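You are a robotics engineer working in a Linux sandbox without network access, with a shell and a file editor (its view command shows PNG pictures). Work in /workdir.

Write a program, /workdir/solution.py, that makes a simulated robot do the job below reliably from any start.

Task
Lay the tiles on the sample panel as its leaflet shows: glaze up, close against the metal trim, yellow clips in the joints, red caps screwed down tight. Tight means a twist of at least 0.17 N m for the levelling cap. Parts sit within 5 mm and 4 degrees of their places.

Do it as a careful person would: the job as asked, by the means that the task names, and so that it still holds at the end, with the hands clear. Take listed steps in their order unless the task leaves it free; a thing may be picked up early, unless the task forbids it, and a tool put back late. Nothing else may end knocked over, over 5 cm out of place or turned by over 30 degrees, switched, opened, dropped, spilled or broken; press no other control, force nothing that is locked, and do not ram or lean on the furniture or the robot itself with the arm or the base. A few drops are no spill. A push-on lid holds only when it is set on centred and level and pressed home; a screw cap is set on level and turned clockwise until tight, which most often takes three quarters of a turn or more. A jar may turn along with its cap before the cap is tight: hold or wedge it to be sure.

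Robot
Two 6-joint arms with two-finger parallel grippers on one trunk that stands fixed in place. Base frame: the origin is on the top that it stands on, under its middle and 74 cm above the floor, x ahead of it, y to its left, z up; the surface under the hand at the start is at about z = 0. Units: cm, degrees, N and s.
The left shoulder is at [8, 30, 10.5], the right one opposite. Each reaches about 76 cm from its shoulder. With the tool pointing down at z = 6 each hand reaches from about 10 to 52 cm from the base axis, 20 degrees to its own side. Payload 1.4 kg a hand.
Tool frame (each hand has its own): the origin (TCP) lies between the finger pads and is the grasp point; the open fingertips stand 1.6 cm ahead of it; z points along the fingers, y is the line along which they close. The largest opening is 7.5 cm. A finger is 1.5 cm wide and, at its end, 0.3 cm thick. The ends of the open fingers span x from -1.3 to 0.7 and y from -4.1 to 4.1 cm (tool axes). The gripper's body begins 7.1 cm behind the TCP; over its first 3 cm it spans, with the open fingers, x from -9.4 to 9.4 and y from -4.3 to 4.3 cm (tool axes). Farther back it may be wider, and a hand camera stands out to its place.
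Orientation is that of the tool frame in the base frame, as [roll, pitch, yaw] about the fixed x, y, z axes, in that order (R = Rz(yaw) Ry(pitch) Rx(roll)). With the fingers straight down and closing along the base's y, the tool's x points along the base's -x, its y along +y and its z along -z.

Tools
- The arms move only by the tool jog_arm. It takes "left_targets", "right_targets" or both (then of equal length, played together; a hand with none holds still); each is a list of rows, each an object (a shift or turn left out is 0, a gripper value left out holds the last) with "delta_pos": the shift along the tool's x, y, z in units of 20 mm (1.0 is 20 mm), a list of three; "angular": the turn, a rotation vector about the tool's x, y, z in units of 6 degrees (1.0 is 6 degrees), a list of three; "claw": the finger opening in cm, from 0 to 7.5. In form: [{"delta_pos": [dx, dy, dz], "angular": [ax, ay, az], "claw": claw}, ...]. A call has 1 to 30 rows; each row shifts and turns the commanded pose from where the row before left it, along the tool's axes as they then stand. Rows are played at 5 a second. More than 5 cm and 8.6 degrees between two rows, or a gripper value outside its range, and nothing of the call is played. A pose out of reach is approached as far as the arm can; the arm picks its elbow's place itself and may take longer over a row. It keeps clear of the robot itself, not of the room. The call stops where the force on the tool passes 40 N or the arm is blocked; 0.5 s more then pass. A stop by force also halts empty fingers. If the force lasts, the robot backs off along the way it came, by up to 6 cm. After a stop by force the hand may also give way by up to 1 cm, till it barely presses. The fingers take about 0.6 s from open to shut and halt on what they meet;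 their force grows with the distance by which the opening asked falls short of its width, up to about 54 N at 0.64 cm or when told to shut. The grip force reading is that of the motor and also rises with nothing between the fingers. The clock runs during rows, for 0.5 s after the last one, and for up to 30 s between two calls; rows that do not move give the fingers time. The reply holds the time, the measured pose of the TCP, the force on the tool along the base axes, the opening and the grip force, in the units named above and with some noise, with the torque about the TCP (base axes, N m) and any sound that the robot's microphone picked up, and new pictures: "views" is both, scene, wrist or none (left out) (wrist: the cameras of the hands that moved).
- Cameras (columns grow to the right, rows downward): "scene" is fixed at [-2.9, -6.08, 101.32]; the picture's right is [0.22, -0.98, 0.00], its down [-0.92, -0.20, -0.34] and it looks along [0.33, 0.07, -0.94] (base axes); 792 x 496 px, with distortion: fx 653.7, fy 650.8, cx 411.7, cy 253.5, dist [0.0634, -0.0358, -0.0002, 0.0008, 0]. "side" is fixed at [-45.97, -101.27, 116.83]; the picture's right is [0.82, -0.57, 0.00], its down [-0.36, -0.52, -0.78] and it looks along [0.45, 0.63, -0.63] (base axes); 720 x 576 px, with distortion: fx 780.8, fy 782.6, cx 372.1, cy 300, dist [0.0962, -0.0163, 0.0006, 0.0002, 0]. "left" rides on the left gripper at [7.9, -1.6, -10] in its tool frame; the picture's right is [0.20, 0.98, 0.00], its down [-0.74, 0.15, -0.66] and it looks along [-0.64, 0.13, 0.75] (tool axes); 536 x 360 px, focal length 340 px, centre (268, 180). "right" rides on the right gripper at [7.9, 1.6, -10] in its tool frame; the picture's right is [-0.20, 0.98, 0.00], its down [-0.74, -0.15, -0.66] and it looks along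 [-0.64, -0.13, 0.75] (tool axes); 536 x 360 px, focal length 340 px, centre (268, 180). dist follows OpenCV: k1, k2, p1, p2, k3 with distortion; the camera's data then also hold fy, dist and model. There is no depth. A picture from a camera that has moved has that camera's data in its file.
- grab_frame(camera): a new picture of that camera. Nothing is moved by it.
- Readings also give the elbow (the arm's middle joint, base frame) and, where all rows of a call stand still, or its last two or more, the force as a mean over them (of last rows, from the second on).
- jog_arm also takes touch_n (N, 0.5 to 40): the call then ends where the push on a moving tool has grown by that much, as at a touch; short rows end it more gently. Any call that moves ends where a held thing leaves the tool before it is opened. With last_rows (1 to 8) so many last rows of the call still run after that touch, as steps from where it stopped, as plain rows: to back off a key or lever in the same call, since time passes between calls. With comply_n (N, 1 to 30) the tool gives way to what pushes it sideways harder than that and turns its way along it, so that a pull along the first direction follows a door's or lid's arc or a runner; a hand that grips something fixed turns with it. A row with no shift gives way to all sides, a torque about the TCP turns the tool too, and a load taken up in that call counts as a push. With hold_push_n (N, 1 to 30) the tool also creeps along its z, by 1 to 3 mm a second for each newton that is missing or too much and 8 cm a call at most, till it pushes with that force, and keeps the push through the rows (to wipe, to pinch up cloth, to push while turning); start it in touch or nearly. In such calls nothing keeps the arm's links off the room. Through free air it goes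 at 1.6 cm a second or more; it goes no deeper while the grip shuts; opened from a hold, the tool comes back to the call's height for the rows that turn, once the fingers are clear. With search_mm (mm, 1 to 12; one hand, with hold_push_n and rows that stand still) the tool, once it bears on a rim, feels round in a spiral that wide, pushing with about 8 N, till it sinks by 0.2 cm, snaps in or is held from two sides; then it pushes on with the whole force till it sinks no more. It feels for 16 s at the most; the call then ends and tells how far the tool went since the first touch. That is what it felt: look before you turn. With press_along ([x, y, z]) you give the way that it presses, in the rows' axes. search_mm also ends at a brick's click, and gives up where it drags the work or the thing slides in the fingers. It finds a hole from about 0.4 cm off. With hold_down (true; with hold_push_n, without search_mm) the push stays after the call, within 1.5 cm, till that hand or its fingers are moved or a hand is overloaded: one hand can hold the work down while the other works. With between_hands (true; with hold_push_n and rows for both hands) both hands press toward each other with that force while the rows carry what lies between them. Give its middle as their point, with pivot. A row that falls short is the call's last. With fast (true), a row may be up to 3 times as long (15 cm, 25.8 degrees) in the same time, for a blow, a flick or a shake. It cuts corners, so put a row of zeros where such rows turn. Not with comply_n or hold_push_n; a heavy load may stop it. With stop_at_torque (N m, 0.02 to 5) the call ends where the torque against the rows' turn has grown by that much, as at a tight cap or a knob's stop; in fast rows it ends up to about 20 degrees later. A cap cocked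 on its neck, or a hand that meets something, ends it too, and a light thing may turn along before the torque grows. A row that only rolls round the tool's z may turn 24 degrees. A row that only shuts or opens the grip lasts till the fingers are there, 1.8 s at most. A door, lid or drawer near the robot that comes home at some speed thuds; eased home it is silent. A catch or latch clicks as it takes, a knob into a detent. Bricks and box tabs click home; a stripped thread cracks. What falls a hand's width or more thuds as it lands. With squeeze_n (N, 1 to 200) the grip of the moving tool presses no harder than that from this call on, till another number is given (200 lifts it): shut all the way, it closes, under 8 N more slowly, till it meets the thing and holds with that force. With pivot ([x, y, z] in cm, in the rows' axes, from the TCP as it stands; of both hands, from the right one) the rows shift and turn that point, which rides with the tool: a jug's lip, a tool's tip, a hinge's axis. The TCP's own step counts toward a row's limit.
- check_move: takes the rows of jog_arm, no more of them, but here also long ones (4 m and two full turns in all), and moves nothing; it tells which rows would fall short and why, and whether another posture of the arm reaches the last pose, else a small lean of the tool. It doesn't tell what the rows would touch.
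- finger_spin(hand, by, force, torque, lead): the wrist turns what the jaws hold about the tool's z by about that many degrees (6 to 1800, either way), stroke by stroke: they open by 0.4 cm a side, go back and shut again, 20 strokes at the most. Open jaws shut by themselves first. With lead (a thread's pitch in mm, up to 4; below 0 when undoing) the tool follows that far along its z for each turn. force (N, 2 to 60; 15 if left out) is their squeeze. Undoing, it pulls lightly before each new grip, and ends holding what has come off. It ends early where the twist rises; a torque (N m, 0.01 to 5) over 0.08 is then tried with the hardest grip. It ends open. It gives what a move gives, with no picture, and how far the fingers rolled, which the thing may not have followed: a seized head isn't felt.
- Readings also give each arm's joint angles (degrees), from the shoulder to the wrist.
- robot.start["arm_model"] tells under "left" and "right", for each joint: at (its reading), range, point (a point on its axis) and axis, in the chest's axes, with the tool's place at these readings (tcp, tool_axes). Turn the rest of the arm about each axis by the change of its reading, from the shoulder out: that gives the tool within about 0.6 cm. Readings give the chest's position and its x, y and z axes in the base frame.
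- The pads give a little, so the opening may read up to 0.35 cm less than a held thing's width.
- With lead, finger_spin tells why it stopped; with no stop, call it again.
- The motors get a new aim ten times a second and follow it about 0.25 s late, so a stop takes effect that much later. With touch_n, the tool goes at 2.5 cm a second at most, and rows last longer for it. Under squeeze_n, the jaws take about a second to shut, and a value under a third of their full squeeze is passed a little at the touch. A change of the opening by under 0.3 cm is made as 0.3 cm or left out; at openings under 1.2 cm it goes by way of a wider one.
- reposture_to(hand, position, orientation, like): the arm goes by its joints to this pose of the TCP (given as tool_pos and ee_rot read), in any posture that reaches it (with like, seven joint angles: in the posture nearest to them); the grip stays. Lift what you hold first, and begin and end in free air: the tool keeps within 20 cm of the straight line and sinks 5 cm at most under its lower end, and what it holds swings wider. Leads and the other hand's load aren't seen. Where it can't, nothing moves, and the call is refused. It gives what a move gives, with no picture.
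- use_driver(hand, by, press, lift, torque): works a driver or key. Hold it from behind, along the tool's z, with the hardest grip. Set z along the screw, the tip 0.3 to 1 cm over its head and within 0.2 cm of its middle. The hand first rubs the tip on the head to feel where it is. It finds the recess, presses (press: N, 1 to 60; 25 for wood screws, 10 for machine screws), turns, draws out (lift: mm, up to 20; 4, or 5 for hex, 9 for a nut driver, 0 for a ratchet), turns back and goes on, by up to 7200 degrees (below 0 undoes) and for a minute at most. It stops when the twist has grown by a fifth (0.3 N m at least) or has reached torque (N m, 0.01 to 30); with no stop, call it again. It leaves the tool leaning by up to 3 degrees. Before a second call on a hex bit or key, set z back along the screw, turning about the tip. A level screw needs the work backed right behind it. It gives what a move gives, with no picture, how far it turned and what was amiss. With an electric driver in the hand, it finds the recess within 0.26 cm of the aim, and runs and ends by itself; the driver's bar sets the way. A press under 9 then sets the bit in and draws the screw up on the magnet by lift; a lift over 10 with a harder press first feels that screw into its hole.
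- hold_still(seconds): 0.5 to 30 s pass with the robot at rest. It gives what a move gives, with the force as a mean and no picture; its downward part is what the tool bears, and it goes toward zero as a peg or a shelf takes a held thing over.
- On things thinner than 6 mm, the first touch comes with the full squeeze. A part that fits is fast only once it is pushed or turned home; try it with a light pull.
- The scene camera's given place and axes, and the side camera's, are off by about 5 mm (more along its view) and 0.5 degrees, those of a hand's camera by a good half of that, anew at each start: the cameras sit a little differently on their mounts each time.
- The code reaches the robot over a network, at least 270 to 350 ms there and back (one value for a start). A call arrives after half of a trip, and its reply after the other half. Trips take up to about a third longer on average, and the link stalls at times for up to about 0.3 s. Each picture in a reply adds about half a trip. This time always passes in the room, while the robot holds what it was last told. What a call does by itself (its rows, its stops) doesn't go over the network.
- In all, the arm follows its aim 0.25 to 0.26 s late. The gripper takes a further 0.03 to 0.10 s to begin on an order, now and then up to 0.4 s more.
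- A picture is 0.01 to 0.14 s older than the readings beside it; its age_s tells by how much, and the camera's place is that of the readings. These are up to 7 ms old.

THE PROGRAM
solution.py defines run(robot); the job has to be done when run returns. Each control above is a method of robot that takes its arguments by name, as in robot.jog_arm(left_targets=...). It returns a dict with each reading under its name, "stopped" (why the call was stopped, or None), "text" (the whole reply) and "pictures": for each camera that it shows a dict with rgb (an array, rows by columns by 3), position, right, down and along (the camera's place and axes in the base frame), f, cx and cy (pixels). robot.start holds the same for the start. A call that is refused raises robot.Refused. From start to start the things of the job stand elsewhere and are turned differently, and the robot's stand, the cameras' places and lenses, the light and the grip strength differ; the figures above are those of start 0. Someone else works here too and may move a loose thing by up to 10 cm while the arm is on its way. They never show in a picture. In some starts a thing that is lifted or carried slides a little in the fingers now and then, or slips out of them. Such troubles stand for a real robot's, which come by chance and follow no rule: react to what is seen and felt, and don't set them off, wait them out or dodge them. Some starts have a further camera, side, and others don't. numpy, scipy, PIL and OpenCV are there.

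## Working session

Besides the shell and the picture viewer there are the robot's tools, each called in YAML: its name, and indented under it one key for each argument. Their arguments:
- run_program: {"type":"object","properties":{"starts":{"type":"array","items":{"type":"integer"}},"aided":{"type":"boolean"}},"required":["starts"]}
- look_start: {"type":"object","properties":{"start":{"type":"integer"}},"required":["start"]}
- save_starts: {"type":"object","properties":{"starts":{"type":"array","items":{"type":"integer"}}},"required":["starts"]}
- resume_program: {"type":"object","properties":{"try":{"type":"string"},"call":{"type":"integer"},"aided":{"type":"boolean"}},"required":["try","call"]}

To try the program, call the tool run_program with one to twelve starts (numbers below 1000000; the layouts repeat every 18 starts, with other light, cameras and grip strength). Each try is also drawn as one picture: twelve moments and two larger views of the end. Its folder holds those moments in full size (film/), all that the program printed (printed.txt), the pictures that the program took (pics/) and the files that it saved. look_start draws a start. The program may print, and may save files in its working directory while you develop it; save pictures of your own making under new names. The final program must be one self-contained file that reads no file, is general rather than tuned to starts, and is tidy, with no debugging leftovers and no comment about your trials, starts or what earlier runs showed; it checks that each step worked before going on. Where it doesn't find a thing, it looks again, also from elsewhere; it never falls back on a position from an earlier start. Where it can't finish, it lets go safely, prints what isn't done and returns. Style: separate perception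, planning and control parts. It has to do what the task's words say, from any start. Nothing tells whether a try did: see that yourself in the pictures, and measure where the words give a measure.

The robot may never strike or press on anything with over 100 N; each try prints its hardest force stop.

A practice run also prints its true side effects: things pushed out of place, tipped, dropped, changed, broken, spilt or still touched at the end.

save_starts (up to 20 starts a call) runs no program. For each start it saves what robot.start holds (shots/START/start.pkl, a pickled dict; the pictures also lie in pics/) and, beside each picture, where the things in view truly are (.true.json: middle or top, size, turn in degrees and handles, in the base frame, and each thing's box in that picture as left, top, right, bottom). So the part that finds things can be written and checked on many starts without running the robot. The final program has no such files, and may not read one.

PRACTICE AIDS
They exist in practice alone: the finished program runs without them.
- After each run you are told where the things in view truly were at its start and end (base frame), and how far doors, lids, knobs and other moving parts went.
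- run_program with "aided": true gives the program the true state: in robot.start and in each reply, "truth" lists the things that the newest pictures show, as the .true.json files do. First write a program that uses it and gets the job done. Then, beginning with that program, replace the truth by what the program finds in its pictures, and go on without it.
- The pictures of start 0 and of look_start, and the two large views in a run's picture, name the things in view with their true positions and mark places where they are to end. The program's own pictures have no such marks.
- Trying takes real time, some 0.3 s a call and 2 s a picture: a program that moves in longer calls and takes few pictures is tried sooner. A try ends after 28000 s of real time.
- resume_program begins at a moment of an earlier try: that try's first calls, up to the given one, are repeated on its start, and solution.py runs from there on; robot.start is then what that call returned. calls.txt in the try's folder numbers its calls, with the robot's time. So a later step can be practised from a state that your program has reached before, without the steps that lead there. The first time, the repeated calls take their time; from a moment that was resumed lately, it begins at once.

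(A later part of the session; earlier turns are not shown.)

```bash
cd /workdir && cat dev/lib.py dev/base0.py dev/ba.py
```

```text
import glob,pickle,json,os
for _f in sorted(glob.glob('/workdir/src/*.py')): exec(compile(open(_f).read(),_f,'exec'))
np.set_printoptions(precision=2,suppress=True,linewidth=200)
def pics(run):
    L=pickle.load(open(run+'/log.pkl','rb'))
    return L[0][2],[(h,c,r,r['pictures'][h]) for h,c,r in L if h!='start' and h in r.get('pictures',{})]
def overlay(view,items,sc=2,crop=None,flip=True):
    im=cv2.resize(np.clip(view.rgb[...,::-1],0,255).astype(np.uint8),None,fx=sc,fy=sc,interpolation=cv2.INTER_CUBIC)
    im[cv2.resize(view.free,None,fx=sc,fy=sc)<.5,0]+=40
    for edges,pose in items:
        for P,D,cue in edges(view,pose):
            for a in view.project(apply(pose,P)):
                if np.abs(a).max()<2000:cv2.circle(im,tuple(((a*sc-.5)*16).astype(int)),12,(255,255,0),-1,cv2.LINE_AA,4)
    if crop is not None:
        c=view.project(crop[0])*sc;im=cv2.getRectSubPix(im,(int(crop[1]*sc),int(crop[1]*sc)),(float(c[0]),float(c[1])))
    return np.ascontiguousarray(im[::-1,::-1]) if flip else im
def tiled(ims,cols,f='/workdir/dev/m.png'):
    ims=list(ims)
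    while len(ims)%cols: ims.append(np.zeros_like(ims[0]))
    cv2.imwrite(f,np.vstack([np.hstack(ims[i:i+cols]) for i in range(0,len(ims),cols)]))
import numpy as np,pickle,cv2
from scipy.spatial.transform import Rotation as Rot
np.set_printoptions(precision=2,suppress=True,linewidth=200)
def pose(p,yaw,lean=(0,0)):
    R=Rot.from_rotvec(np.radians([lean[0],lean[1],0])).as_matrix()@Rot.from_euler('z',yaw,degrees=True).as_matrix()@np.diag([-1,1,-1.])
    T=np.eye(4);T[:3,:3]=R;T[:3,3]=p;return T
def readpose(r,h):
    T=np.eye(4);T[:3,:3]=Rot.from_euler('xyz',r[h+'_ee_rot'],degrees=True).as_matrix();T[:3,3]=r[h+'_tool_pos'];return T
LOG=[]
class Chain:
    def __init__(s,start,hand):
        m=start['arm_model'][hand]
        idx=[i for i,a in enumerate(m['axis']) if np.linalg.norm(a)>0.5]
        s.idx=idx
        ch=np.array(start['chest position']);
        s.at=np.array(m['at'])[idx];s.rng=np.array(m['range'])[idx]
        s.pt=np.array(m['point'])[idx]+ch;s.ax=np.array(m['axis'])[idx];s.ax/=np.linalg.norm(s.ax,axis=1)[:,None]
        s.T0=np.eye(4);s.T0[:3,3]=np.array(m['tcp'])+ch;s.T0[:3,:3]=Rot.from_matrix(np.array(m['tool_axes']).T).as_matrix()
    def fk(s,q,full=False):
        T=np.eye(4);P=[];A=[]
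        for i in range(6):
            P.append(T[:3,:3]@s.pt[i]+T[:3,3]);A.append(T[:3,:3]@s.ax[i])
            R=Rot.from_rotvec(s.ax[i]*np.radians(q[i]-s.at[i])).as_matrix()
            G=np.eye(4);G[:3,:3]=R;G[:3,3]=s.pt[i]-R@s.pt[i]
            T=T@G
        T=T@s.T0
        return (T,np.array(P),np.array(A)) if full else T
    def ik(s,T,q=None):
        q=s.at.copy() if q is None else np.array(q,float)
        for it in range(80):
            C,P,A=s.fk(q,True)
            e=np.r_[T[:3,3]-C[:3,3],20*Rot.from_matrix(T[:3,:3]@C[:3,:3].T).as_rotvec()]
            if np.linalg.norm(e)<1e-2:break
            J=np.vstack([np.cross(A,C[:3,3]-P).T,20*A.T])
            dq=np.degrees(np.linalg.solve(J.T@J+0.5*np.eye(6),J.T@e))
            dq*=min(1,20/np.abs(dq).max())
            q=np.clip(q+dq,s.rng[:,0],s.rng[:,1])
        return q,np.linalg.norm(e)
class Arm:
    def __init__(s,robot,h):
        s.r=robot;s.h=h;s.last=robot.start;s.cmd=readpose(robot.start,h);s.ch=Chain(robot.start,h)
    def rows(s,A,B,step=2.5,ang=6):
        rv=Rot.from_matrix(A[:3,:3].T@B[:3,:3]).as_rotvec()
        n=max(1,int(np.ceil(max(np.linalg.norm(B[:3,3]-A[:3,3])/step,np.degrees(np.linalg.norm(rv))/ang))))
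        out=[]
        for i in range(n):
            R=A[:3,:3]@Rot.from_rotvec(rv*i/n).as_matrix()
            out.append({'delta_pos':list(R.T@(B[:3,3]-A[:3,3])/n/2),'angular':list(np.degrees(rv)/n/6)})
        return out
    def jog(s,rows,**k):
        for i in range(0,len(rows),30):
            kk=dict(k)
            if i+30<len(rows): kk.pop('views',None)
            s.last=s.r.jog_arm(**{s.h+'_targets':rows[i:i+30]},**kk)
        LOG.append((s.h,s.cmd.copy(),s.last))
        return s.last
    def go(s,T,claw=None,step=2.5,**k):
        if not s.ok(T): print('UNREACH',T[:3,3]);return None
        rows=s.rows(s.cmd,T,step)
        if claw is not None: rows[0]['claw']=claw
        s.cmd=T.copy()
        r=s.jog(rows,**k);s.rep()
        return r
    def ok(s,B):
        A=s.cmd;q=np.array(s.last[s.h+'_joint angles'])[s.ch.idx]
        rv=Rot.from_matrix(A[:3,:3].T@B[:3,:3]).as_rotvec()
        for t in np.linspace(0.1,1,10):
            T=np.eye(4);T[:3,:3]=A[:3,:3]@Rot.from_rotvec(rv*t).as_matrix();T[:3,3]=A[:3,3]*(1-t)+B[:3,3]*t
            q,e=s.ch.ik(T,q)
            if e>0.05 or q[2]<12 or q[2]>170 or (q<s.ch.rng[:,0]+1).any() or (q>s.ch.rng[:,1]-1).any(): return False
        return True
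    def rep(s):
        r=s.last;M=readpose(r,s.h)
        print(s.h,'t',r['time'],'cmd',s.cmd[:3,3],'err',M[:3,3]-s.cmd[:3,3],np.degrees(Rot.from_matrix(M[:3,:3]@s.cmd[:3,:3].T).as_rotvec()),'F',r[s.h+'_ft_force'],r[s.h+'_grip_width'],r['stopped'])
def save(): pickle.dump(LOG,open('log.pkl','wb'))
from u import *
from scipy.optimize import least_squares
from scipy.ndimage import gaussian_filter1d
import sys
ORG=np.array([47.5,25.0,0])
G=dict(zr=3.35,zs=3.1,zt=4.4,w=0.36,ue=-18.3,un=-19.0,uo=1.0,vo=1.0,vr=-32.0,tl=-18.1,tr=-31.9,uo2=1.0,vo2=1.0)
RV=np.r_[np.linspace(-0.5,-3.3,5),np.linspace(-6.3,-9.3,5),np.linspace(-12.3,-18.65,8),np.linspace(-21.65,-24.7,5),np.linspace(-27.7,-31.4,6)]
def samp(im,uv):
    sh=uv.shape[:-1];uv=uv.reshape(-1,2).astype(np.float32)-0.5
    n=len(uv);pad=(-n)%1000;uv=np.vstack([uv,np.zeros((pad,2),np.float32)]).reshape(-1,1000,2)
    o=cv2.remap(im,uv[...,0],uv[...,1],cv2.INTER_LINEAR,borderMode=cv2.BORDER_CONSTANT,borderValue=0)
    return o.reshape((-1,)+im.shape[2:])[:n].reshape(sh+im.shape[2:])
def prep(p,mask):
    g=np.log(p['rgb'].astype(np.float32).mean(2)+8);p['g']=cv2.GaussianBlur(g,(0,0),0.6);p['free']=mask.astype(np.float32)
    p['lg']=cv2.GaussianBlur(np.log(p['rgb'].astype(np.float32)+8),(0,0),0.6)
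def coarse(p,T):
    T=T.copy();H,W=p['g'].shape
    v,u=np.mgrid[0:H,0:W];ray=np.dstack([(u+.5-p['cx'])/p['f'],(v+.5-p['cy'])/p['f'],np.ones((H,W))])
    def inpanel(T,m):
        rw=ray@T[:3,:3].T;t=(G['zr']-T[2,3])/np.minimum(rw[...,2],-1e-3);X=T[:3,3]+rw*t[...,None]-ORG
        return (X[...,0]<-m)&(X[...,0]>-18.3+m)&(X[...,1]<2)&(X[...,1]>-33)&(p['free']>0)
    m=inpanel(T,1.0)
    g=cv2.GaussianBlur(p['g'],(0,0),1);gx=cv2.Sobel(g,5,1,0)/8;gy=cv2.Sobel(g,5,0,1)/8
    a,b,c=[cv2.GaussianBlur(x,(0,0),2.5) for x in(gx*gx,gx*gy,gy*gy)]
    th=0.5*np.arctan2(2*b,a-c);coh=np.hypot(a-c,2*b)
    s=m&(coh>1e-4)&(coh>0.8*(a+c))
    r=ray[s];t=np.c_[-np.sin(th[s]),np.cos(th[s]),np.zeros(s.sum())];n=np.cross(r,t);n/=np.linalg.norm(n,axis=1)[:,None]
    d=T[0,:3].copy()
    for sg in (0.1,0.07,0.04,0.02,0.02,0.01,0.01):
        w=1/(1+(n@d/sg)**2)**2;e=np.linalg.eigh((n*w[:,None]).T@n)[1][:,0];d=e*np.sign(e@d)
    dw=T[:3,:3]@d;Rc=Rot.from_rotvec(np.cross(dw,[1,0,0])).as_matrix()
    piv=T[:3,3]+T[:3,2]*12.7
    T[:3,:3]=Rc@T[:3,:3];T[:3,3]=piv+Rc@(T[:3,3]-piv)
    m=inpanel(T,1.0);rw=ray[m]@T[:3,:3].T;phi=np.arctan2(rw[:,1],-rw[:,2])
    k=((phi+1.6)/0.001).astype(int);cnt=np.bincount(k,minlength=3200);prof=np.bincount(k,p['g'][m],3200)
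    cnt=gaussian_filter1d(cnt.astype(float),1.5);prof=gaussian_filter1d(prof,1.5)/np.maximum(cnt,1e-6);ok=cnt>3
    lanes=np.concatenate([np.array([-.7,0,.7])+c for c in(-4.8,-10.8,-20.15,-26.2)])
    vs=np.r_[RV,lanes];cv,cz=T[1,3]-ORG[1],T[2,3]-G['zr']
    best=(-1e9,)
    dv,dz=np.meshgrid(np.arange(-2.5,2.5,.08),np.arange(-2,2,.12));dv=dv.ravel();dz=dz.ravel()
    pv=piv-T[:3,3]
    for roll in np.radians(np.arange(-7,7.1,.5)):
        Rr=Rot.from_rotvec([roll,0,0]).as_matrix();o=pv-Rr@pv
        I=[];O=1
        for off in(0,-.37,.37):
            kk=np.clip(((np.arctan2(vs[None]+off-(cv+o[1]+dv)[:,None],(cz+o[2]+dz)[:,None])-roll+1.6)/0.001).astype(int),0,3199);I.append(prof[kk]);O=O*ok[kk]
        r=np.minimum(I[0]-I[1],I[0]-I[2]);sc=(np.clip(r[:,:29],-.1,.1)*O[:,:29]).sum(1)-(np.clip(np.abs(I[0]-I[1])+np.abs(I[0]-I[2]),0,.1)[:,29:]*O[:,29:]).sum(1)
        i=sc.argmax()
        if sc[i]>best[0]:best=(sc[i],Rr,o+[0,dv[i],dz[i]])
    T[:3,:3]=best[1]@T[:3,:3];T[:3,3]+=best[2]
    # u
    res=[]
    dus=np.arange(-3,3,.05)
    for du in dus:
        T2=T.copy();T2[0,3]+=du;s=0
        for uu,sg in((G['ue'],1),(-0.1,-1)):
            def con(u):
                o=[]
                for off in(0,-.37,.37):
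                    uv=proj(p,np.c_[np.full(29,u),RV+off,np.full(29,G['zr'])]+ORG,T2);o.append((samp(p['g'],uv),samp(p['free'],uv)>.99))
                return np.clip(np.minimum(o[0][0]-o[1][0],o[0][0]-o[2][0]),0,.1),o[0][1]&o[1][1]&o[2][1]
            a,oa=con(uu+sg*.25);b,ob=con(uu-sg*.25);s+=((a-b)*oa*ob).sum()
        res.append(s)
    T[0,3]+=dus[np.argmax(gaussian_filter1d(res,2))]
    return T,best[0],max(res)
def model(G,RV):
    # list of (A,B,kind) ; kind 1: bright on the left of A->B seen from above, 0: any
    E=[];zr,zs,zt,w=G['zr'],G['zs'],G['zt'],G['w']/2
    for v in RV:
        E+=[([-17.8,v-w,zr],[-1,v-w,zr],1,10),([-1,v+w,zr],[-17.8,v+w,zr],1,10),([G['ue'],v+.1,zr],[G['ue'],v-.1,zr],1,1),([G.get('uf',-.1),v-.1,zr],[G.get('uf',-.1),v+.1,zr],1,1)]
    E+=[([0,-.5,zt],[0,-31.5,zt],0,40),([G['uo'],.5,zt],[G['uo'],-31.5,zt],0,40),([-.5,0,zt],[-17.6,0,zt],0,25),([.5,G['vo'],zt],[-17.6,G['vo'],zt],0,25),
        ([G['un'],.5,zs],[G['un'],-31.5,zs],0,40),([-18.5,G['vr'],zs],[-.5,G['vr'],zs],0,25),([G['tl'],.2,zt],[G['tl'],.8,zt],0,2),([.2,G['tr'],zt],[.8,G['tr'],zt],0,2)]
    for c in(-4.8,-10.8,-20.15,-26.2):E.append(([0,c-.8,zs],[0,c+.8,zs],0,4))
    P=[];D=[];K=[];I=[]
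    for i,(a,b,k,n) in enumerate(E):
        a=np.array(a);b=np.array(b);t=(np.arange(n)+.5)/n
        P.append(a+t[:,None]*(b-a));D.append(np.tile((b-a)/np.linalg.norm(b-a),(n,1)));K+=[k]*n;I+=[i]*n
    return np.vstack(P)+ORG,np.vstack(D),np.array(K),np.array(I)
def measure(p,T,M,rng):
    P,D,K,I=M;uv=proj(p,P,T);t=proj(p,P+.01*D,T)-uv;t/=np.linalg.norm(t,axis=1)[:,None]+1e-12;n=np.c_[t[:,1],-t[:,0]]
    o=np.arange(-rng-1,rng+1.01,.5);S=uv[:,None,None]+o[None,:,None,None]*n[:,None,None]+np.array([-1.5,0,1.5])[None,None,:,None]*t[:,None,None]
    pr=samp(p['lg'],S).mean(2);ok=(samp(p['free'],S)>.99).all((1,2))&(((P-T[:3,3])@T[:3,2])>2)
    sc=np.linalg.norm(proj(p,P+.1*np.cross([0,0,1],D),T)-uv,axis=1)*10
    ok&=(K==0)|(np.abs(((proj(p,P+.1*np.cross([0,0,1],D),T)-uv)*n).sum(1))*10>9)
    g=pr[:,2:]-pr[:,:-2];g=np.where(K[:,None]==1,g.mean(2),np.linalg.norm(g,axis=2)/1.7)
    j=np.clip((g*np.exp(-.5*(o[1:-1]/rng)**2)).argmax(1),1,g.shape[1]-2);r=np.arange(len(j))
    a,b,c=g[r,j-1],g[r,j],g[r,j+1];ok&=(b>=a)&(b>=c)&(b>.015)
    d=o[1:-1][j]+.25*(a-c)/np.minimum(a-2*b+c,-1e-9)
    return np.where(ok)[0],(uv+d[:,None]*n)[ok],n[ok]
def step(T,x):
    T2=T.copy();T2[:3,:3]=Rot.from_rotvec(x[3:]*.05).as_matrix()@T[:3,:3];T2[:3,3]+=x[:3];return T2
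def fit(p,T,M,rngs=(5,4,3,2.5,2)):
    for rng in rngs:
        i,q,n=measure(p,T,M,rng)
        s=least_squares(lambda x:((proj(p,M[0][i],step(T,x))-q)*n).sum(1),np.zeros(6),loss='cauchy',f_scale=rng/4);T=step(T,s.x)
    return T,len(i),np.median(np.abs(s.fun))
def draw(p,T,M,sc=2):
    im=cv2.resize(p['rgb'][...,::-1],None,fx=sc,fy=sc,interpolation=cv2.INTER_CUBIC)
    for a,b in zip(proj(p,M[0]-.1*M[1],T),proj(p,M[0]+.1*M[1],T)):
        if np.abs(a).max()<2000 and np.abs(b).max()<2000:cv2.line(im,tuple(((a*sc-.5)*16).astype(int)),tuple(((b*sc-.5)*16).astype(int)),(0,0,255),1,cv2.LINE_AA,4)
    return im[::-1,::-1]
def masks(P):
    o={}
    for h in('left','right'):
        mx=np.percentile([p['rgb'].mean(2) for hh,c,r,p in P if hh==h],75,axis=0)
        m=cv2.morphologyEx((mx<112).astype(np.uint8),cv2.MORPH_OPEN,np.ones((3,3)));n,l=cv2.connectedComponents(m)
        m=np.isin(l,[x for x in np.unique(l[-3]) if x]).astype(np.uint8)
        o[h]=cv2.dilate(m,np.ones((7,7)))==0
    return o
if __name__=='__main__':
    P=pics('../runs/004_start0');mk=masks(P);M=model(G,RV);out=[]
    for k,(h,c,r,p) in enumerate(P):
        prep(p,mk[h]);T0=camT(p)
        try:T1,s1,s2=coarse(p,T0);T,n,e=fit(p,T1,M)
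        except Exception as ex:print(k,'fail');continue
        tcp=np.array(r[h+'_tool_pos']);A=T@np.linalg.inv(T0)
        print(k,h,'%.2f %.2f'%(s1,s2),n,'%.2f'%e,'dtcp',A[:3,:3]@tcp+A[:3,3]-tcp,'rot',np.degrees(Rot.from_matrix(A[:3,:3]).as_rotvec()))
        out.append((k,T))
    pickle.dump(out,open('ba0.pkl','wb'))
```

```bash
cd /workdir && cat dev/kfit2.py dev/fing2.py dev/shape.py; cat shots/0/pics/000_scene.true.json | head -c 5000; ls shots/0/pics start0/pics
```

```text
from u import *
from kin import Chain
from scipy.optimize import least_squares
L=pickle.load(open('../runs/004_start0/log.pkl','rb'));st=L[0][2]
P=pics('../runs/004_start0');G,RV,Ts=pickle.load(open('ba1.pkl','rb'))
ORG=np.array([47.5,25.0,4.4]);O2=np.array([47.2,24.8,4.4])
def rp(r,h):
    T=np.eye(4);T[:3,:3]=Rot.from_euler('xyz',r[h+'_ee_rot'],degrees=True).as_matrix();T[:3,3]=r[h+'_tool_pos'];return T
def X(x):
    T=np.eye(4);T[:3,3]=x[:3];T[:3,:3]=Rot.from_rotvec(np.radians(x[3:])).as_matrix();return T
def lg(T):return np.r_[T[:3,3],np.degrees(Rot.from_matrix(T[:3,:3]).as_rotvec())]
inv=np.linalg.inv
for hand in('left','right'):
    ch=Chain(st,hand);D=[]
    for k,T in Ts.items():
        h,c,r,p=P[k]
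        if h!=hand or k==9:continue
        T=T.copy();T[:3,3]=(T[:3,3]-ORG)*.992+O2
        q=np.array(r[h+'_joint angles'])[ch.idx]
        D.append((k,q,rp(r,h),camT(p),T))
    M=inv(D[0][2])@D[0][3]
    for k,q,W,C,T in D[:8]:print(k,'fk-read',lg(inv(W)@ch.fk(q)),'cam-read',lg(inv(W)@C@inv(M)))
    def res(x,use):
        o=[]
        for k,q,W,C,T in D:
            F,Pt,A=ch.fk(q,True);com=(F@[-3,0,-10,1])[:3]
            tau=np.array([np.cross(com-Pt[j],[0,0,-1])@A[j] for j in range(6)])
            dq=x[:6]+use[0]*x[6:12]*(tau-[0,35,24,0,0,0])/10
            Tt=ch.fk(q+dq)@inv(F)@W@X(x[12:18])
            Tt[:3,3]+=x[18:21]
            Tm=T@inv(M)
            o.append(np.r_[Tm[:3,3]-Tt[:3,3],.22*np.degrees(Rot.from_matrix(Tm[:3,:3]@Tt[:3,:3].T).as_rotvec())])
        return np.r_[np.ravel(o),x*.03*np.r_[[.3]*6,[1]*6,[3]*6,[1]*3]]
    for use in((0,),(1,)):
        s=least_squares(res,np.zeros(21),args=(use,));r=s.fun[:-21].reshape(-1,6)/[1,1,1,.22,.22,.22]
        print(use,'off',s.x[:6],'comp',s.x[6:12],'mount',s.x[12:18],'base',s.x[18:],'\n rms',r.std(0))
    for d,rr in zip(D,r):print(d[0],rr)
from fing import *
# shape: curves as knots
S0=np.array([ 0.6,1.6, .27, -1.1,1.6,0.0, -4.0,-1.9,.14, .6,.65,-.4, .55,2.0,-4.3, 0.0])
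def fmodel(S,w):
    xn,zt,t0,xf,zf,yi=S[:6]
    A=[xn,yi,zt];B=[xf,S[15],zf];C=[S[6],S[8],S[7]];A2=[xn,t0,zt];Dk=[S[9],S[10],S[11]];E=[S[12],S[13],S[14]]
    P=[];D=[];I=[]
    for sg in(1,-1):
        for j,(a,b,n,t0_,t1_) in enumerate(((C,B,16,0,.92),(B,A,8,.15,.92),(A,A2,1,.4,.6),(A2,Dk,8,.08,.8),(Dk,E,12,.2,1))):
            a=np.array(a)*[1,sg,1]+[0,sg*w/2,0];b=np.array(b)*[1,sg,1]+[0,sg*w/2,0];t=np.linspace(t0_,t1_,n) if n>1 else np.array([.5])
            P.append(a+t[:,None]*(b-a));D.append(np.tile(sg*(b-a)/np.linalg.norm(b-a),(n,1)));I+=[j]*n
    return np.vstack(P),np.vstack(D),np.ones(len(I),int),np.array(I)
def fmeas(p,T,M,rng):
    P,D,K,I=M;uv=proj(p,P,T);t=proj(p,P+.01*D,T)-uv;t/=np.linalg.norm(t,axis=1)[:,None]+1e-12;n=np.c_[t[:,1],-t[:,0]]
    o=np.arange(-rng-1,rng+1.01,.5);S=uv[:,None,None]+o[None,:,None,None]*n[:,None,None]+np.array([-1,0,1])[None,None,:,None]*t[:,None,None]
    pr=samp(p['lin'],S).mean(2);g=pr[:,2:]-pr[:,:-2]
    j=np.clip((g*np.exp(-.5*(o[1:-1]/rng)**2)/(pr[:,:-2]+10)).argmax(1),1,g.shape[1]-2);r=np.arange(len(j))
    for _ in range(3):
        j=np.clip(j+(g[r,j+1]>g[r,j])*1,1,g.shape[1]-2)
    a,b,c=g[r,j-1],g[r,j],g[r,j+1];ok=(b>=a)&(b>=c)&(b>4)
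    d=o[1:-1][j]+.25*(a-c)/np.minimum(a-2*b+c,-1e-9)
    return np.where(ok)[0],(uv+d[:,None]*n)[ok],n[ok]
def fcoarse(p,T,M):
    P,D,K,I=M;uv=proj(p,P,T);t=proj(p,P+.01*D,T)-uv;t/=np.linalg.norm(t,axis=1)[:,None];n=np.c_[t[:,1],-t[:,0]]
    g=np.stack(np.meshgrid(*[np.arange(-.8,.81,.08)]*3),-1).reshape(-1,3)
    UV=proj(p,(P[None]-g[:,None]).reshape(-1,3),T).reshape(len(g),-1,2)
    s=np.clip(samp(p['g'],UV+2*n)-samp(p['g'],UV-2*n),-.1,.3).mean(1);T=T.copy();T[:3,3]+=g[s.argmax()];return T
def pp(p):
    p['lin']=cv2.GaussianBlur(p['rgb'].astype(np.float32).mean(2),(0,0),.6);p['g']=np.log(p['lin']+8)
if __name__=='__main__':
  obs=[]
  for run in('004_start0','005_start0'):
    for h,c,r,p in pics('../runs/'+run)[::1 if run[2]=='5' else 3]:
        if r[h+'_grip_width']>4:obs.append(((0,h),r[h+'_grip_width'],p))
  for s in range(18):
    d=pickle.load(open(f'../shots/{s}/start.pkl','rb'))
    for h in('left','right'):obs.append(((s,h),7.5,d['pictures'][h]))
  Ts={};S=S0.copy()
  for k,w,p in obs:
    pp(p)
    if k not in Ts:Ts[k]=fcoarse(p,mountT(k[1]),fmodel(S,w))
  ks=list(Ts);ng=len(S)
  for rng in(5,4,3,3,2.5,2):
    ms=[fmeas(p,Ts[k],fmodel(S,w),rng) for k,w,p in obs]
    for inner in range(4):
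        N=ng+6*len(ks);H=np.zeros((N,N));b=np.zeros(N);allr=[]
        for (k,w,p),(i,q,n) in zip(obs,ms):
            a=ks.index(k);f=lambda S,T:((proj(p,fmodel(S,w)[0][i],T)-q)*n).sum(1);r=f(S,Ts[k]);J=np.zeros((len(i),N))
            for j in range(ng):J[:,j]=(f(S+1e-4*np.eye(ng)[j],Ts[k])-r)/1e-4
            for j in range(6):J[:,ng+6*a+j]=(f(S,step(Ts[k],1e-4*np.eye(6)[j]))-r)/1e-4
            wt=1/(1+(r/.6)**2)/(5 if k[0]==0 else 1);H+=J.T@(J*wt[:,None]);b+=J.T@(wt*r);allr.append(r)
        for a,k in enumerate(ks):
            M=mountT(k[1]);e=np.r_[Ts[k][:3,3]-M[:3,3],Rot.from_matrix(Ts[k][:3,:3]@M[:3,:3].T).as_rotvec()/.05];W=np.array([1/.25**2]*3+[1/(np.radians(.25)/.05)**2]*3)
            sl=slice(ng+6*a,ng+6*a+6);H[sl,sl]+=np.diag(W);b[sl]+=W*e
        H[:ng,:ng]+=np.eye(ng)*4;b[:ng]+=4*(S-S0)
        x=-np.linalg.solve(H,b);S=S+x[:ng]
        for a,k in enumerate(ks):Ts[k]=step(Ts[k],x[ng+6*a:ng+6*a+6])
    print(S,np.median(np.abs(np.concatenate(allr))))
  E=np.array([np.r_[Ts[k][:3,3]-mountT(k[1])[:3,3],np.degrees(Rot.from_matrix(Ts[k][:3,:3]@mountT(k[1])[:3,:3].T).as_rotvec())] for k in ks])
  print(E[:8],E.std(0),np.abs(E).max(0))
  pickle.dump((S,Ts),open('fing.pkl','wb'))
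  cv2.imwrite('m.png',np.vstack([np.hstack([draw(obs[j][2],Ts[obs[j][0]],fmodel(S,obs[j][1]),1.3) for j in jj]) for jj in((11,12),(-1,-4))]))
from lib import *
import lib
from scipy.optimize import least_squares
from scipy.spatial.transform import Rotation as Rot
st,P=pics('../runs/005_start0');S,Ms=pickle.load(open('fing.pkl','rb'))
def rp(r,h):return make_pose(r[h+'_tool_pos'],Rot.from_euler('xyz',r[h+'_ee_rot'],degrees=True).as_matrix())
K={'left':([0.25,-0.17,-0.01,2.03,1.35,-1.76],[0,.21,.14,.88,.68,.51],[.88,-.24,-.04]),'right':([.06,-.27,.04,-2.31,-.03,-.36],[0,-.03,.24,.63,.92,.46],[-.88,.25,0])}
V=[];panel=flat_pose([47.2,24.8,0])
for h,c,r,p in P:
    ch=Chain(st,h);q=np.array(r[h+'_joint angles'])[ch.used]*DEG;F,Pt,A=ch.forward(q);com=apply(F,[-3,0,-10]);tau=(np.cross(com-Pt,-EZ)*A).sum(1)
    T=shifted(ch.forward(q+DEG*(K[h][0]+np.array(K[h][1])*(tau-[0,35,24,0,0,0])/10))[0],K[h][2])
    v=View(p);v.pose=T@Ms[0,h];v.mask_gripper(T,r[h+'_grip_width'])
    f=fit_edges([v],panel_edges,panel@make_pose(),spread(.3,.4*DEG))
    print(len(V),h,f.agreed,f.looked,apply(f.pose@inv(panel),T[:3,3])-T[:3,3])
    if f.share>.6:v.pose=panel@inv(f.pose)@v.pose
    V.append(v)
def shape(views,build,edges,g0,poses,names):
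    g=np.array(g0,float)
    for rng in(8,6,4,3,2,2):
        ms=[]
        for a,v in enumerate(views):
            build(g);poses[a]=fit_edges([v],edges,poses[a],spread(.5,3*DEG),reaches=(rng,)).pose
        # coordinate search on agreement
        def cost(g):
            build(g);c=0
            for a,v in enumerate(views):
                for Pp,D,cue in edges(v,poses[a]):
                    X=apply(poses[a],Pp);l,f,px,n=find_edges(v,X,D@poses[a][:3,:3].T,cue,rng);e=((px-v.project(X))*n).sum(1)[f];c+=np.minimum(e**2,rng).mean()*min(1,len(e)/40) if len(e) else 0
            return c
        for j in range(len(g)):
            if names[j][0]=='!':continue
            ds=np.linspace(-1,1,7)*.02*rng;cs=[cost(g+d*np.eye(len(g))[j]) for d in ds];a,b,c=np.polyfit(ds,cs,2)
            g[j]+=np.clip(-b/2/a,ds[0],ds[-1]) if a>0 else ds[np.argmin(cs)]
        print(dict(zip(names,np.round(g,3).tolist())),cost(g))
    build(g)
def bclip(g):lib.CLIP_PIECES=(box(*standing(g[:3])),box(*standing(g[3:])))
def bcap(g):
    H,R,rim,r,ns,b,r2=g;lib.CAP_PIECES=(np.vstack([ring(R,0),ring(R,rim),ring(r,ns)]),np.vstack([ring(r,ns),ring(r2,H)]));lib.BORE_RADIUS=b;lib.CAP_HEIGHT=H
vs=[V[i] for i in range(7,16)];ps=[flat_pose([24.2,22.5,.9],62*DEG) for v in vs]
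shape(vs,bclip,clip_edges,[3.6,2.4,.15,.28,1,4],ps,['!L','W','ft','st','sw','H'])
ims=[overlay(v,[(clip_edges,p)],3,(apply(p,2*EZ),120)) for v,p in zip(vs,ps)][1:]
print(np.array([np.r_[p[:3,3],yaw_of(p)/DEG,tilt_of(p)/DEG] for p in ps]))
vs=[V[i] for i in range(21,27)];ps=[flat_pose([23,-8.5,.9]) for v in vs]
shape(vs,bcap,cap_edges,[3,1.85,.3,1.2,1.5,.6,1.2],ps,['H','!R','rim','r','ns','bore','r2'])
print(np.array([np.r_[p[:3,3],tilt_of(p)/DEG] for p in ps]))
tiled(ims[:6]+[overlay(v,[(cap_edges,p)],3,(apply(p,1.5*EZ),120)) for v,p in zip(vs,ps)],4)
{"time_s": 0.0, "things": [{"name": "tile sample panel", "centre": [38.5, 9.5, 2.7], "size": [33.0, 20.0, 3.5], "yaw": -90.0, "tilt": 0, "foot_top_z": [0.9, 4.4], "box": [256, 131, 481, 285]}, {"name": "green brick tile", "centre": [46.0, 37.0, 2.2], "size": [15.0, 5.0, 0.9], "yaw": -90.0, "tilt": 0, "foot_top_z": [1.7, 2.6], "box": [176, 113, 263, 157]}, {"name": "white brick tile", "centre": [46.0, -18.0, 2.2], "size": [15.0, 5.0, 0.9], "yaw": -90.0, "tilt": 0, "foot_top_z": [1.7, 2.6], "box": [496, 175, 591, 221]}, {"name": "white brick tile", "centre": [37.8, -18.0, 2.2], "size": [15.0, 5.0, 0.9], "yaw": -90.0, "tilt": 0, "foot_top_z": [1.7, 2.6], "box": [488, 219, 586, 267]}, {"name": "green brick tile", "centre": [37.8, 37.0, 2.2], "size": [15.0, 5.0, 0.9], "yaw": -90.0, "tilt": 0, "foot_top_z": [1.7, 2.6], "box": [173, 155, 257, 201]}, {"name": "green brick tile", "centre": [29.6, 37.0, 2.2], "size": [15.0, 5.0, 0.9], "yaw": -90.0, "tilt": 0, "foot_top_z": [1.7, 2.6], "box": [179, 206, 243, 246]}, {"name": "white brick tile", "centre": [29.6, -18.0, 2.2], "size": [15.0, 5.0, 0.9], "yaw": -90.0, "tilt": 0, "foot_top_z": [1.7, 2.6], "box": [479, 266, 579, 316]}, {"name": "levelling clip", "centre": [19.6, 35.0, 2.9], "size":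 [2.4, 3.6, 4.0], "yaw": 61.0, "tilt": 0, "foot_top_z": [0.9, 4.9], "box": [183, 271, 201, 294]}, {"name": "levelling clip", "centre": [23.0, 27.5, 2.9], "size": [2.4, 3.6, 4.0], "yaw": -90.0, "tilt": 0, "foot_top_z": [0.9, 4.9], "box": [229, 262, 250, 285]}, {"name": "levelling clip", "centre": [24.2, 22.5, 2.9], "size": [2.4, 3.6, 4.0], "yaw": -28.0, "tilt": 0, "foot_top_z": [0.9, 4.9], "box": [259, 261, 285, 285]}, {"name": "levelling clip", "centre": [17.9, 17.9, 2.5], "size": [2.4, 3.6, 4.0], "yaw": 113.0, "tilt": 16, "foot_top_z": [0.0, 5.0], "box": [280, 301, 300, 326]}, {"name": "levelling cap", "centre": [18.3, 5.3, 2.1], "size": [3.7, 3.7, 3.0], "yaw": -112.0, "tilt": 20, "foot_top_z": [-0.2, 4.3], "box": [356, 315, 381, 340]}, {"name": "levelling cap", "centre": [18.7, -2.3, 2.2], "size": [3.7, 3.7, 3.0], "yaw": -138.0, "tilt": 27, "foot_top_z": [-0.3, 4.7], "box": [404, 322, 429, 346]}, {"name": "levelling cap", "centre": [23.0, -8.5, 2.4], "size": [3.7, 3.7, 3.0], "yaw": -90.0, "tilt": 0, "foot_top_z": [0.9, 3.9], "box": [448, 307, 473, 332]}, {"name": "levelling cap", "centre": [11.9, -15.2, 1.5], "size": [3.7, 3.7, 3.0], "yaw": 164.0, "tilt": 0, "foot_top_z": [0.0, 3.0], "box": [477, 387, 503, 413]}, {"name": "tile sample kit board", "centre": [34.5, 9.5, 0.9], "size": [84.0, 30.0, 1.7], "yaw": -90.0, "tilt": 0, "foot_top_z": [0.0, 1.7], "box": [87, 112, 633, 376]}]}shots/0/pics:
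000_left.json
000_left.png
000_left.true.json
000_right.json
000_right.png
000_right.true.json
000_scene.json
000_scene.png
000_scene.true.json
000_side.json
000_side.png
000_side.true.json

start0/pics:
000_left.json
000_left.png
000_right.json
000_right.png
000_scene.json
000_scene.png
000_side.json
000_side.png
```

View /workdir/start0/pics/000_scene.png

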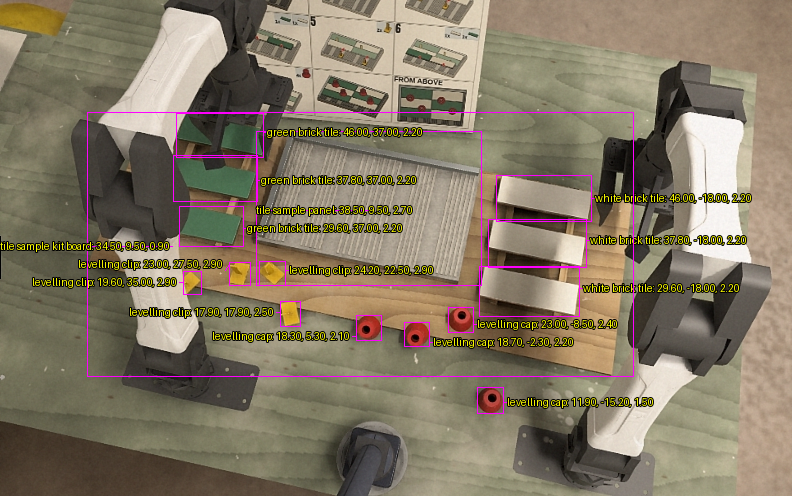

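View /workdir/start0/pics/000_side.png

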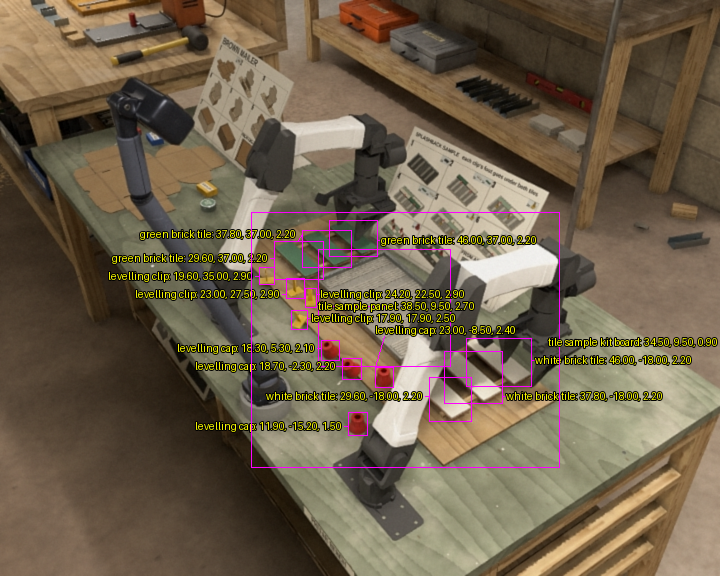

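```bash
cd /workdir && ls runs/005_start0 runs/005_start0/pics | head -60; cat dev/crop.py dev/mont.py; cat dev/leaf.py
```

```text
runs/005_start0:
calls.txt
film
film.png
log.pkl
pics
printed.txt
solution.py

runs/005_start0/pics:
000_left.json
000_left.png
000_right.json
000_right.png
000_scene.json
000_scene.png
000_side.json
000_side.png
002_left.json
002_left.png
003_left.json
003_left.png
005_left.json
005_left.png
006_left.json
006_left.png
007_left.json
007_left.png
010_left.json
010_left.png
011_left.json
011_left.png
014_left.json
014_left.png
015_left.json
015_left.png
017_left.json
017_left.png
018_left.json
018_left.png
019_left.json
019_left.png
021_left.json
021_left.png
022_left.json
022_left.png
024_left.json
024_left.png
025_left.json
025_left.png
069_right.json
069_right.png
070_right.json
070_right.png
071_right.json
071_right.png
073_right.json
073_right.png
074_right.json
074_right.png
import sys,cv2,numpy as np
# crop.py out cols scale file:x0,y0,w,h ...  (coords in the rotated picture for hand cameras)
out,cols,sc=sys.argv[1],int(sys.argv[2]),float(sys.argv[3]);ims=[]
for a in sys.argv[4:]:
    f,b=a.split(':');x,y,w,h=map(int,b.split(','))
    im=cv2.imread(f)
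    if 'left' in f or 'right' in f: im=im[::-1,::-1]
    c=np.zeros((h,w,3),np.uint8);s=im[y:y+h,x:x+w];c[:s.shape[0],:s.shape[1]]=s
    ims.append(cv2.resize(c,None,fx=sc,fy=sc,interpolation=cv2.INTER_CUBIC))
while len(ims)%cols: ims.append(np.zeros_like(ims[0]))
cv2.imwrite(out,np.vstack([np.hstack(ims[i:i+cols]) for i in range(0,len(ims),cols)]))
import sys,cv2,glob,numpy as np,os
# usage: mont.py out cols scale files...
out,cols,sc=sys.argv[1],int(sys.argv[2]),float(sys.argv[3])
ims=[]
for f in sys.argv[4:]:
    im=cv2.imread(f)
    if 'left' in f or 'right' in f: im=im[::-1,::-1].copy()
    im=cv2.resize(im,(int(536*sc),int(360*sc)),interpolation=cv2.INTER_CUBIC if sc>1 else cv2.INTER_AREA)
    cv2.putText(im,os.path.basename(f)[:-4],(3,14),0,0.5,(255,255,0),1);ims.append(im)
while len(ims)%cols: ims.append(np.zeros_like(ims[0]))
cv2.imwrite(out,np.vstack([np.hstack(ims[i:i+cols]) for i in range(0,len(ims),cols)]))
import json,pickle,numpy as np,cv2
def proj(p,X):
    X=np.asarray(X,float).reshape(-1,3)
    R=np.array([p['right'],p['down'],p['along']])
    c=(X-p['position'])@R.T
    x=c[:,0]/c[:,2];y=c[:,1]/c[:,2]
    d=p.get('dist',[0]*5);r2=x*x+y*y
    k=1+d[0]*r2+d[1]*r2*r2
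    return np.c_[x*k*p['f']+p['cx'],y*k*p.get('fy',p['f'])+p['cy']]
d=pickle.load(open('shots/15/start.pkl','rb'))
im=d['pictures']['scene']['rgb'][...,::-1]
c=im[50:390,550:780]
c=cv2.rotate(c,cv2.ROTATE_90_COUNTERCLOCKWISE)
cv2.imwrite('dev/l15.png',cv2.resize(c,None,fx=4.5,fy=4.5,interpolation=cv2.INTER_CUBIC))
out=[]
for s in range(18):
    d=pickle.load(open(f'shots/{s}/start.pkl','rb'))
    t=json.load(open(f'shots/{s}/pics/000_scene.true.json'))
    pc=[th for th in t['things'] if 'panel' in th['name']][0]['centre']
    p=d['pictures']['scene']
    ys=np.linspace(pc[1]+25,pc[1]-25,500);xs=np.linspace(68,48,200)
    Y,X=np.meshgrid(ys,xs)
    Z=(X-53)*0.9
    uv=proj(p,np.c_[X.ravel(),Y.ravel(),Z.ravel()]).reshape(200,500,2).astype(np.float32)
    out.append(cv2.remap(p['rgb'][...,::-1].copy(),uv[...,0],uv[...,1],cv2.INTER_CUBIC))
cv2.imwrite('dev/leafs.png',np.vstack([np.hstack(out[i*3:i*3+3]) for i in range(6)]))
```

View /workdir/dev/l15.png

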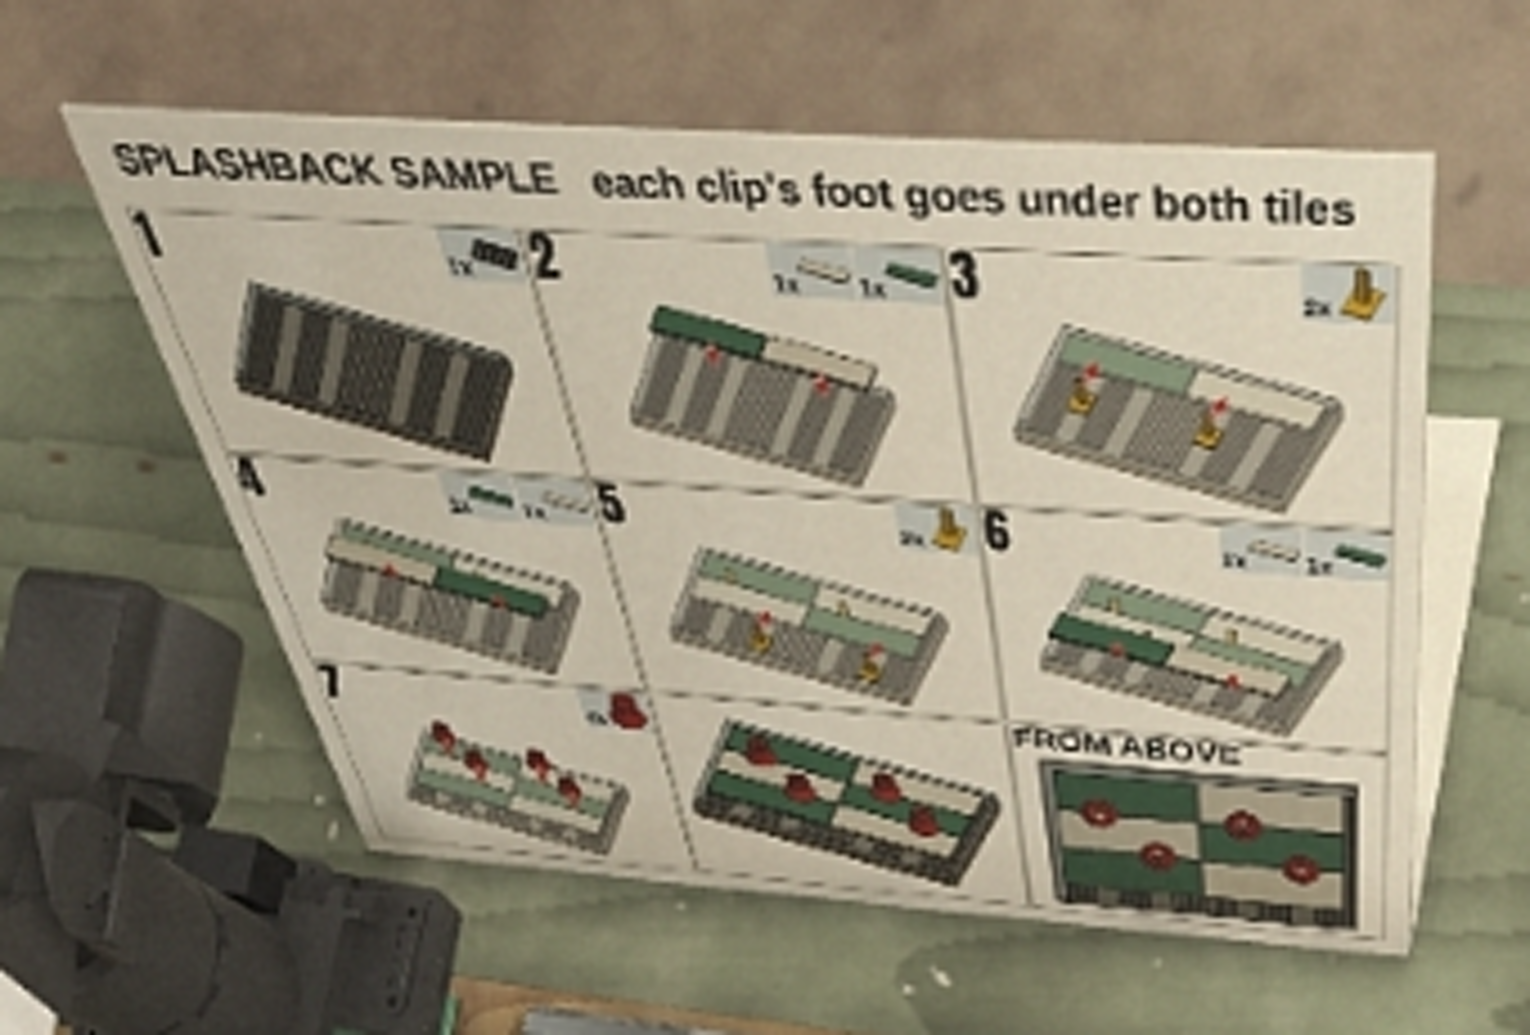

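```bash
cd /workdir && ls runs/005_start0/pics/*right.png | tail -5; python dev/mont.py dev/m.png 2 1.4 $(ls runs/005_start0/pics/*right.png | tail -3) shots/0/pics/000_left.png; python - <<'E'
import json,glob,numpy as np
for s in range(18):
    th={}
    for f in glob.glob(f'shots/{s}/pics/*.true.json'):
        for t in json.load(open(f))['things']: th[(t['name'],tuple(t['centre']))]=t
    o=lambda k:' '.join('(%.0f,%.0f%s)'%(t['centre'][0],t['centre'][1],'' if t['tilt']<3 else ' t%d'%t['tilt']) for t in th.values() if k in t['name'])
    print(s,o('panel'),'clip',o('clip'),'cap',o('cap'),[t['name'] for t in th.values() if not any(k in t['name'] for k in('tile','levelling'))])
E
```

```text
runs/005_start0/pics/084_right.png
runs/005_start0/pics/085_right.png
runs/005_start0/pics/087_right.png
runs/005_start0/pics/088_right.png
runs/005_start0/pics/089_right.png
0 (38,10) clip (20,35) (23,28) (24,22) (18,18 t16) cap (18,5 t20) (19,-2 t27) (23,-8) (12,-15) []
1 (38,10) clip (23,39) (22,31) (15,15) (22,14) cap (22,8) (19,-3 t30) (23,-9) (8,-10) []
2 (38,10) clip (17,32 t17) (17,26 t18) (23,22) (15,16 t100) cap (19,5 t26) (9,-1) (20,-14) (23,-22) []
3 (38,10) clip (17,39) (23,33) (12,13) (24,20) cap (21,6) (23,-2) (21,-8) (10,-6) []
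4 (38,10) clip (22,37) (18,25 t17) (13,16) (23,16) cap (19,4 t27) (8,6) (15,-5) (8,-9) []
5 (38,10) clip (22,37) (17,30 t13) (17,22 t23) (20,16) cap (11,9) (12,-3) (20,-14) (23,-21) []
6 (38,4) clip (18,34 t15) (21,29) (20,15) (13,10) cap (23,0) (11,-1) (18,-12 t18) (20,-23) []
7 (38,10) clip (19,32 t23) (23,28) (22,21) (24,12) cap (23,2) (12,-2) (12,-12) (23,-19) []
8 (38,-0) clip (14,22) (24,14) (14,12) (13,-2) cap (20,-4) (20,-13) (20,-25) (23,-36) []
9 (38,10) clip (20,35) (17,27 t26) (18,20 t20) (16,13 t100) cap (23,6) (20,-2) (22,-9) (20,-16) []
10 (38,4) clip (22,33) (23,22) (25,12) (18,8 t18) cap (25,3) (11,2) (24,-10) (14,-10) []
11 (38,10) clip (23,28) (9,14) (23,22) (16,14) cap (12,4) (25,-2) (10,-3) (18,-19 t20) []
12 (38,10) clip (18,32 t17) (18,27 t19) (25,25) (24,12) cap (14,10) (23,-2) (14,0) (20,-18) []
13 (38,20) clip (22,48) (23,42) (23,36) (25,26) cap (23,18) (20,9) (14,5) (8,-7) ['wax tin']
14 (39,12) clip (19,40 t22) (23,27) (13,19) (20,16) cap (24,6) (8,6) (23,-6) (22,-21) []
15 (38,10) clip (20,38) (22,29) (24,23) (15,23) cap (21,4) (11,4) (23,-8) (10,-8) []
16 (38,10) clip (23,34) (18,28 t15) (13,16) (21,12) cap (15,-0) (24,-0) (12,6) (12,-6) []
17 (38,10) clip (23,34) (16,15) (25,22) (23,12) cap (16,6) (23,-2) (23,-8) (20,-17) []
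```

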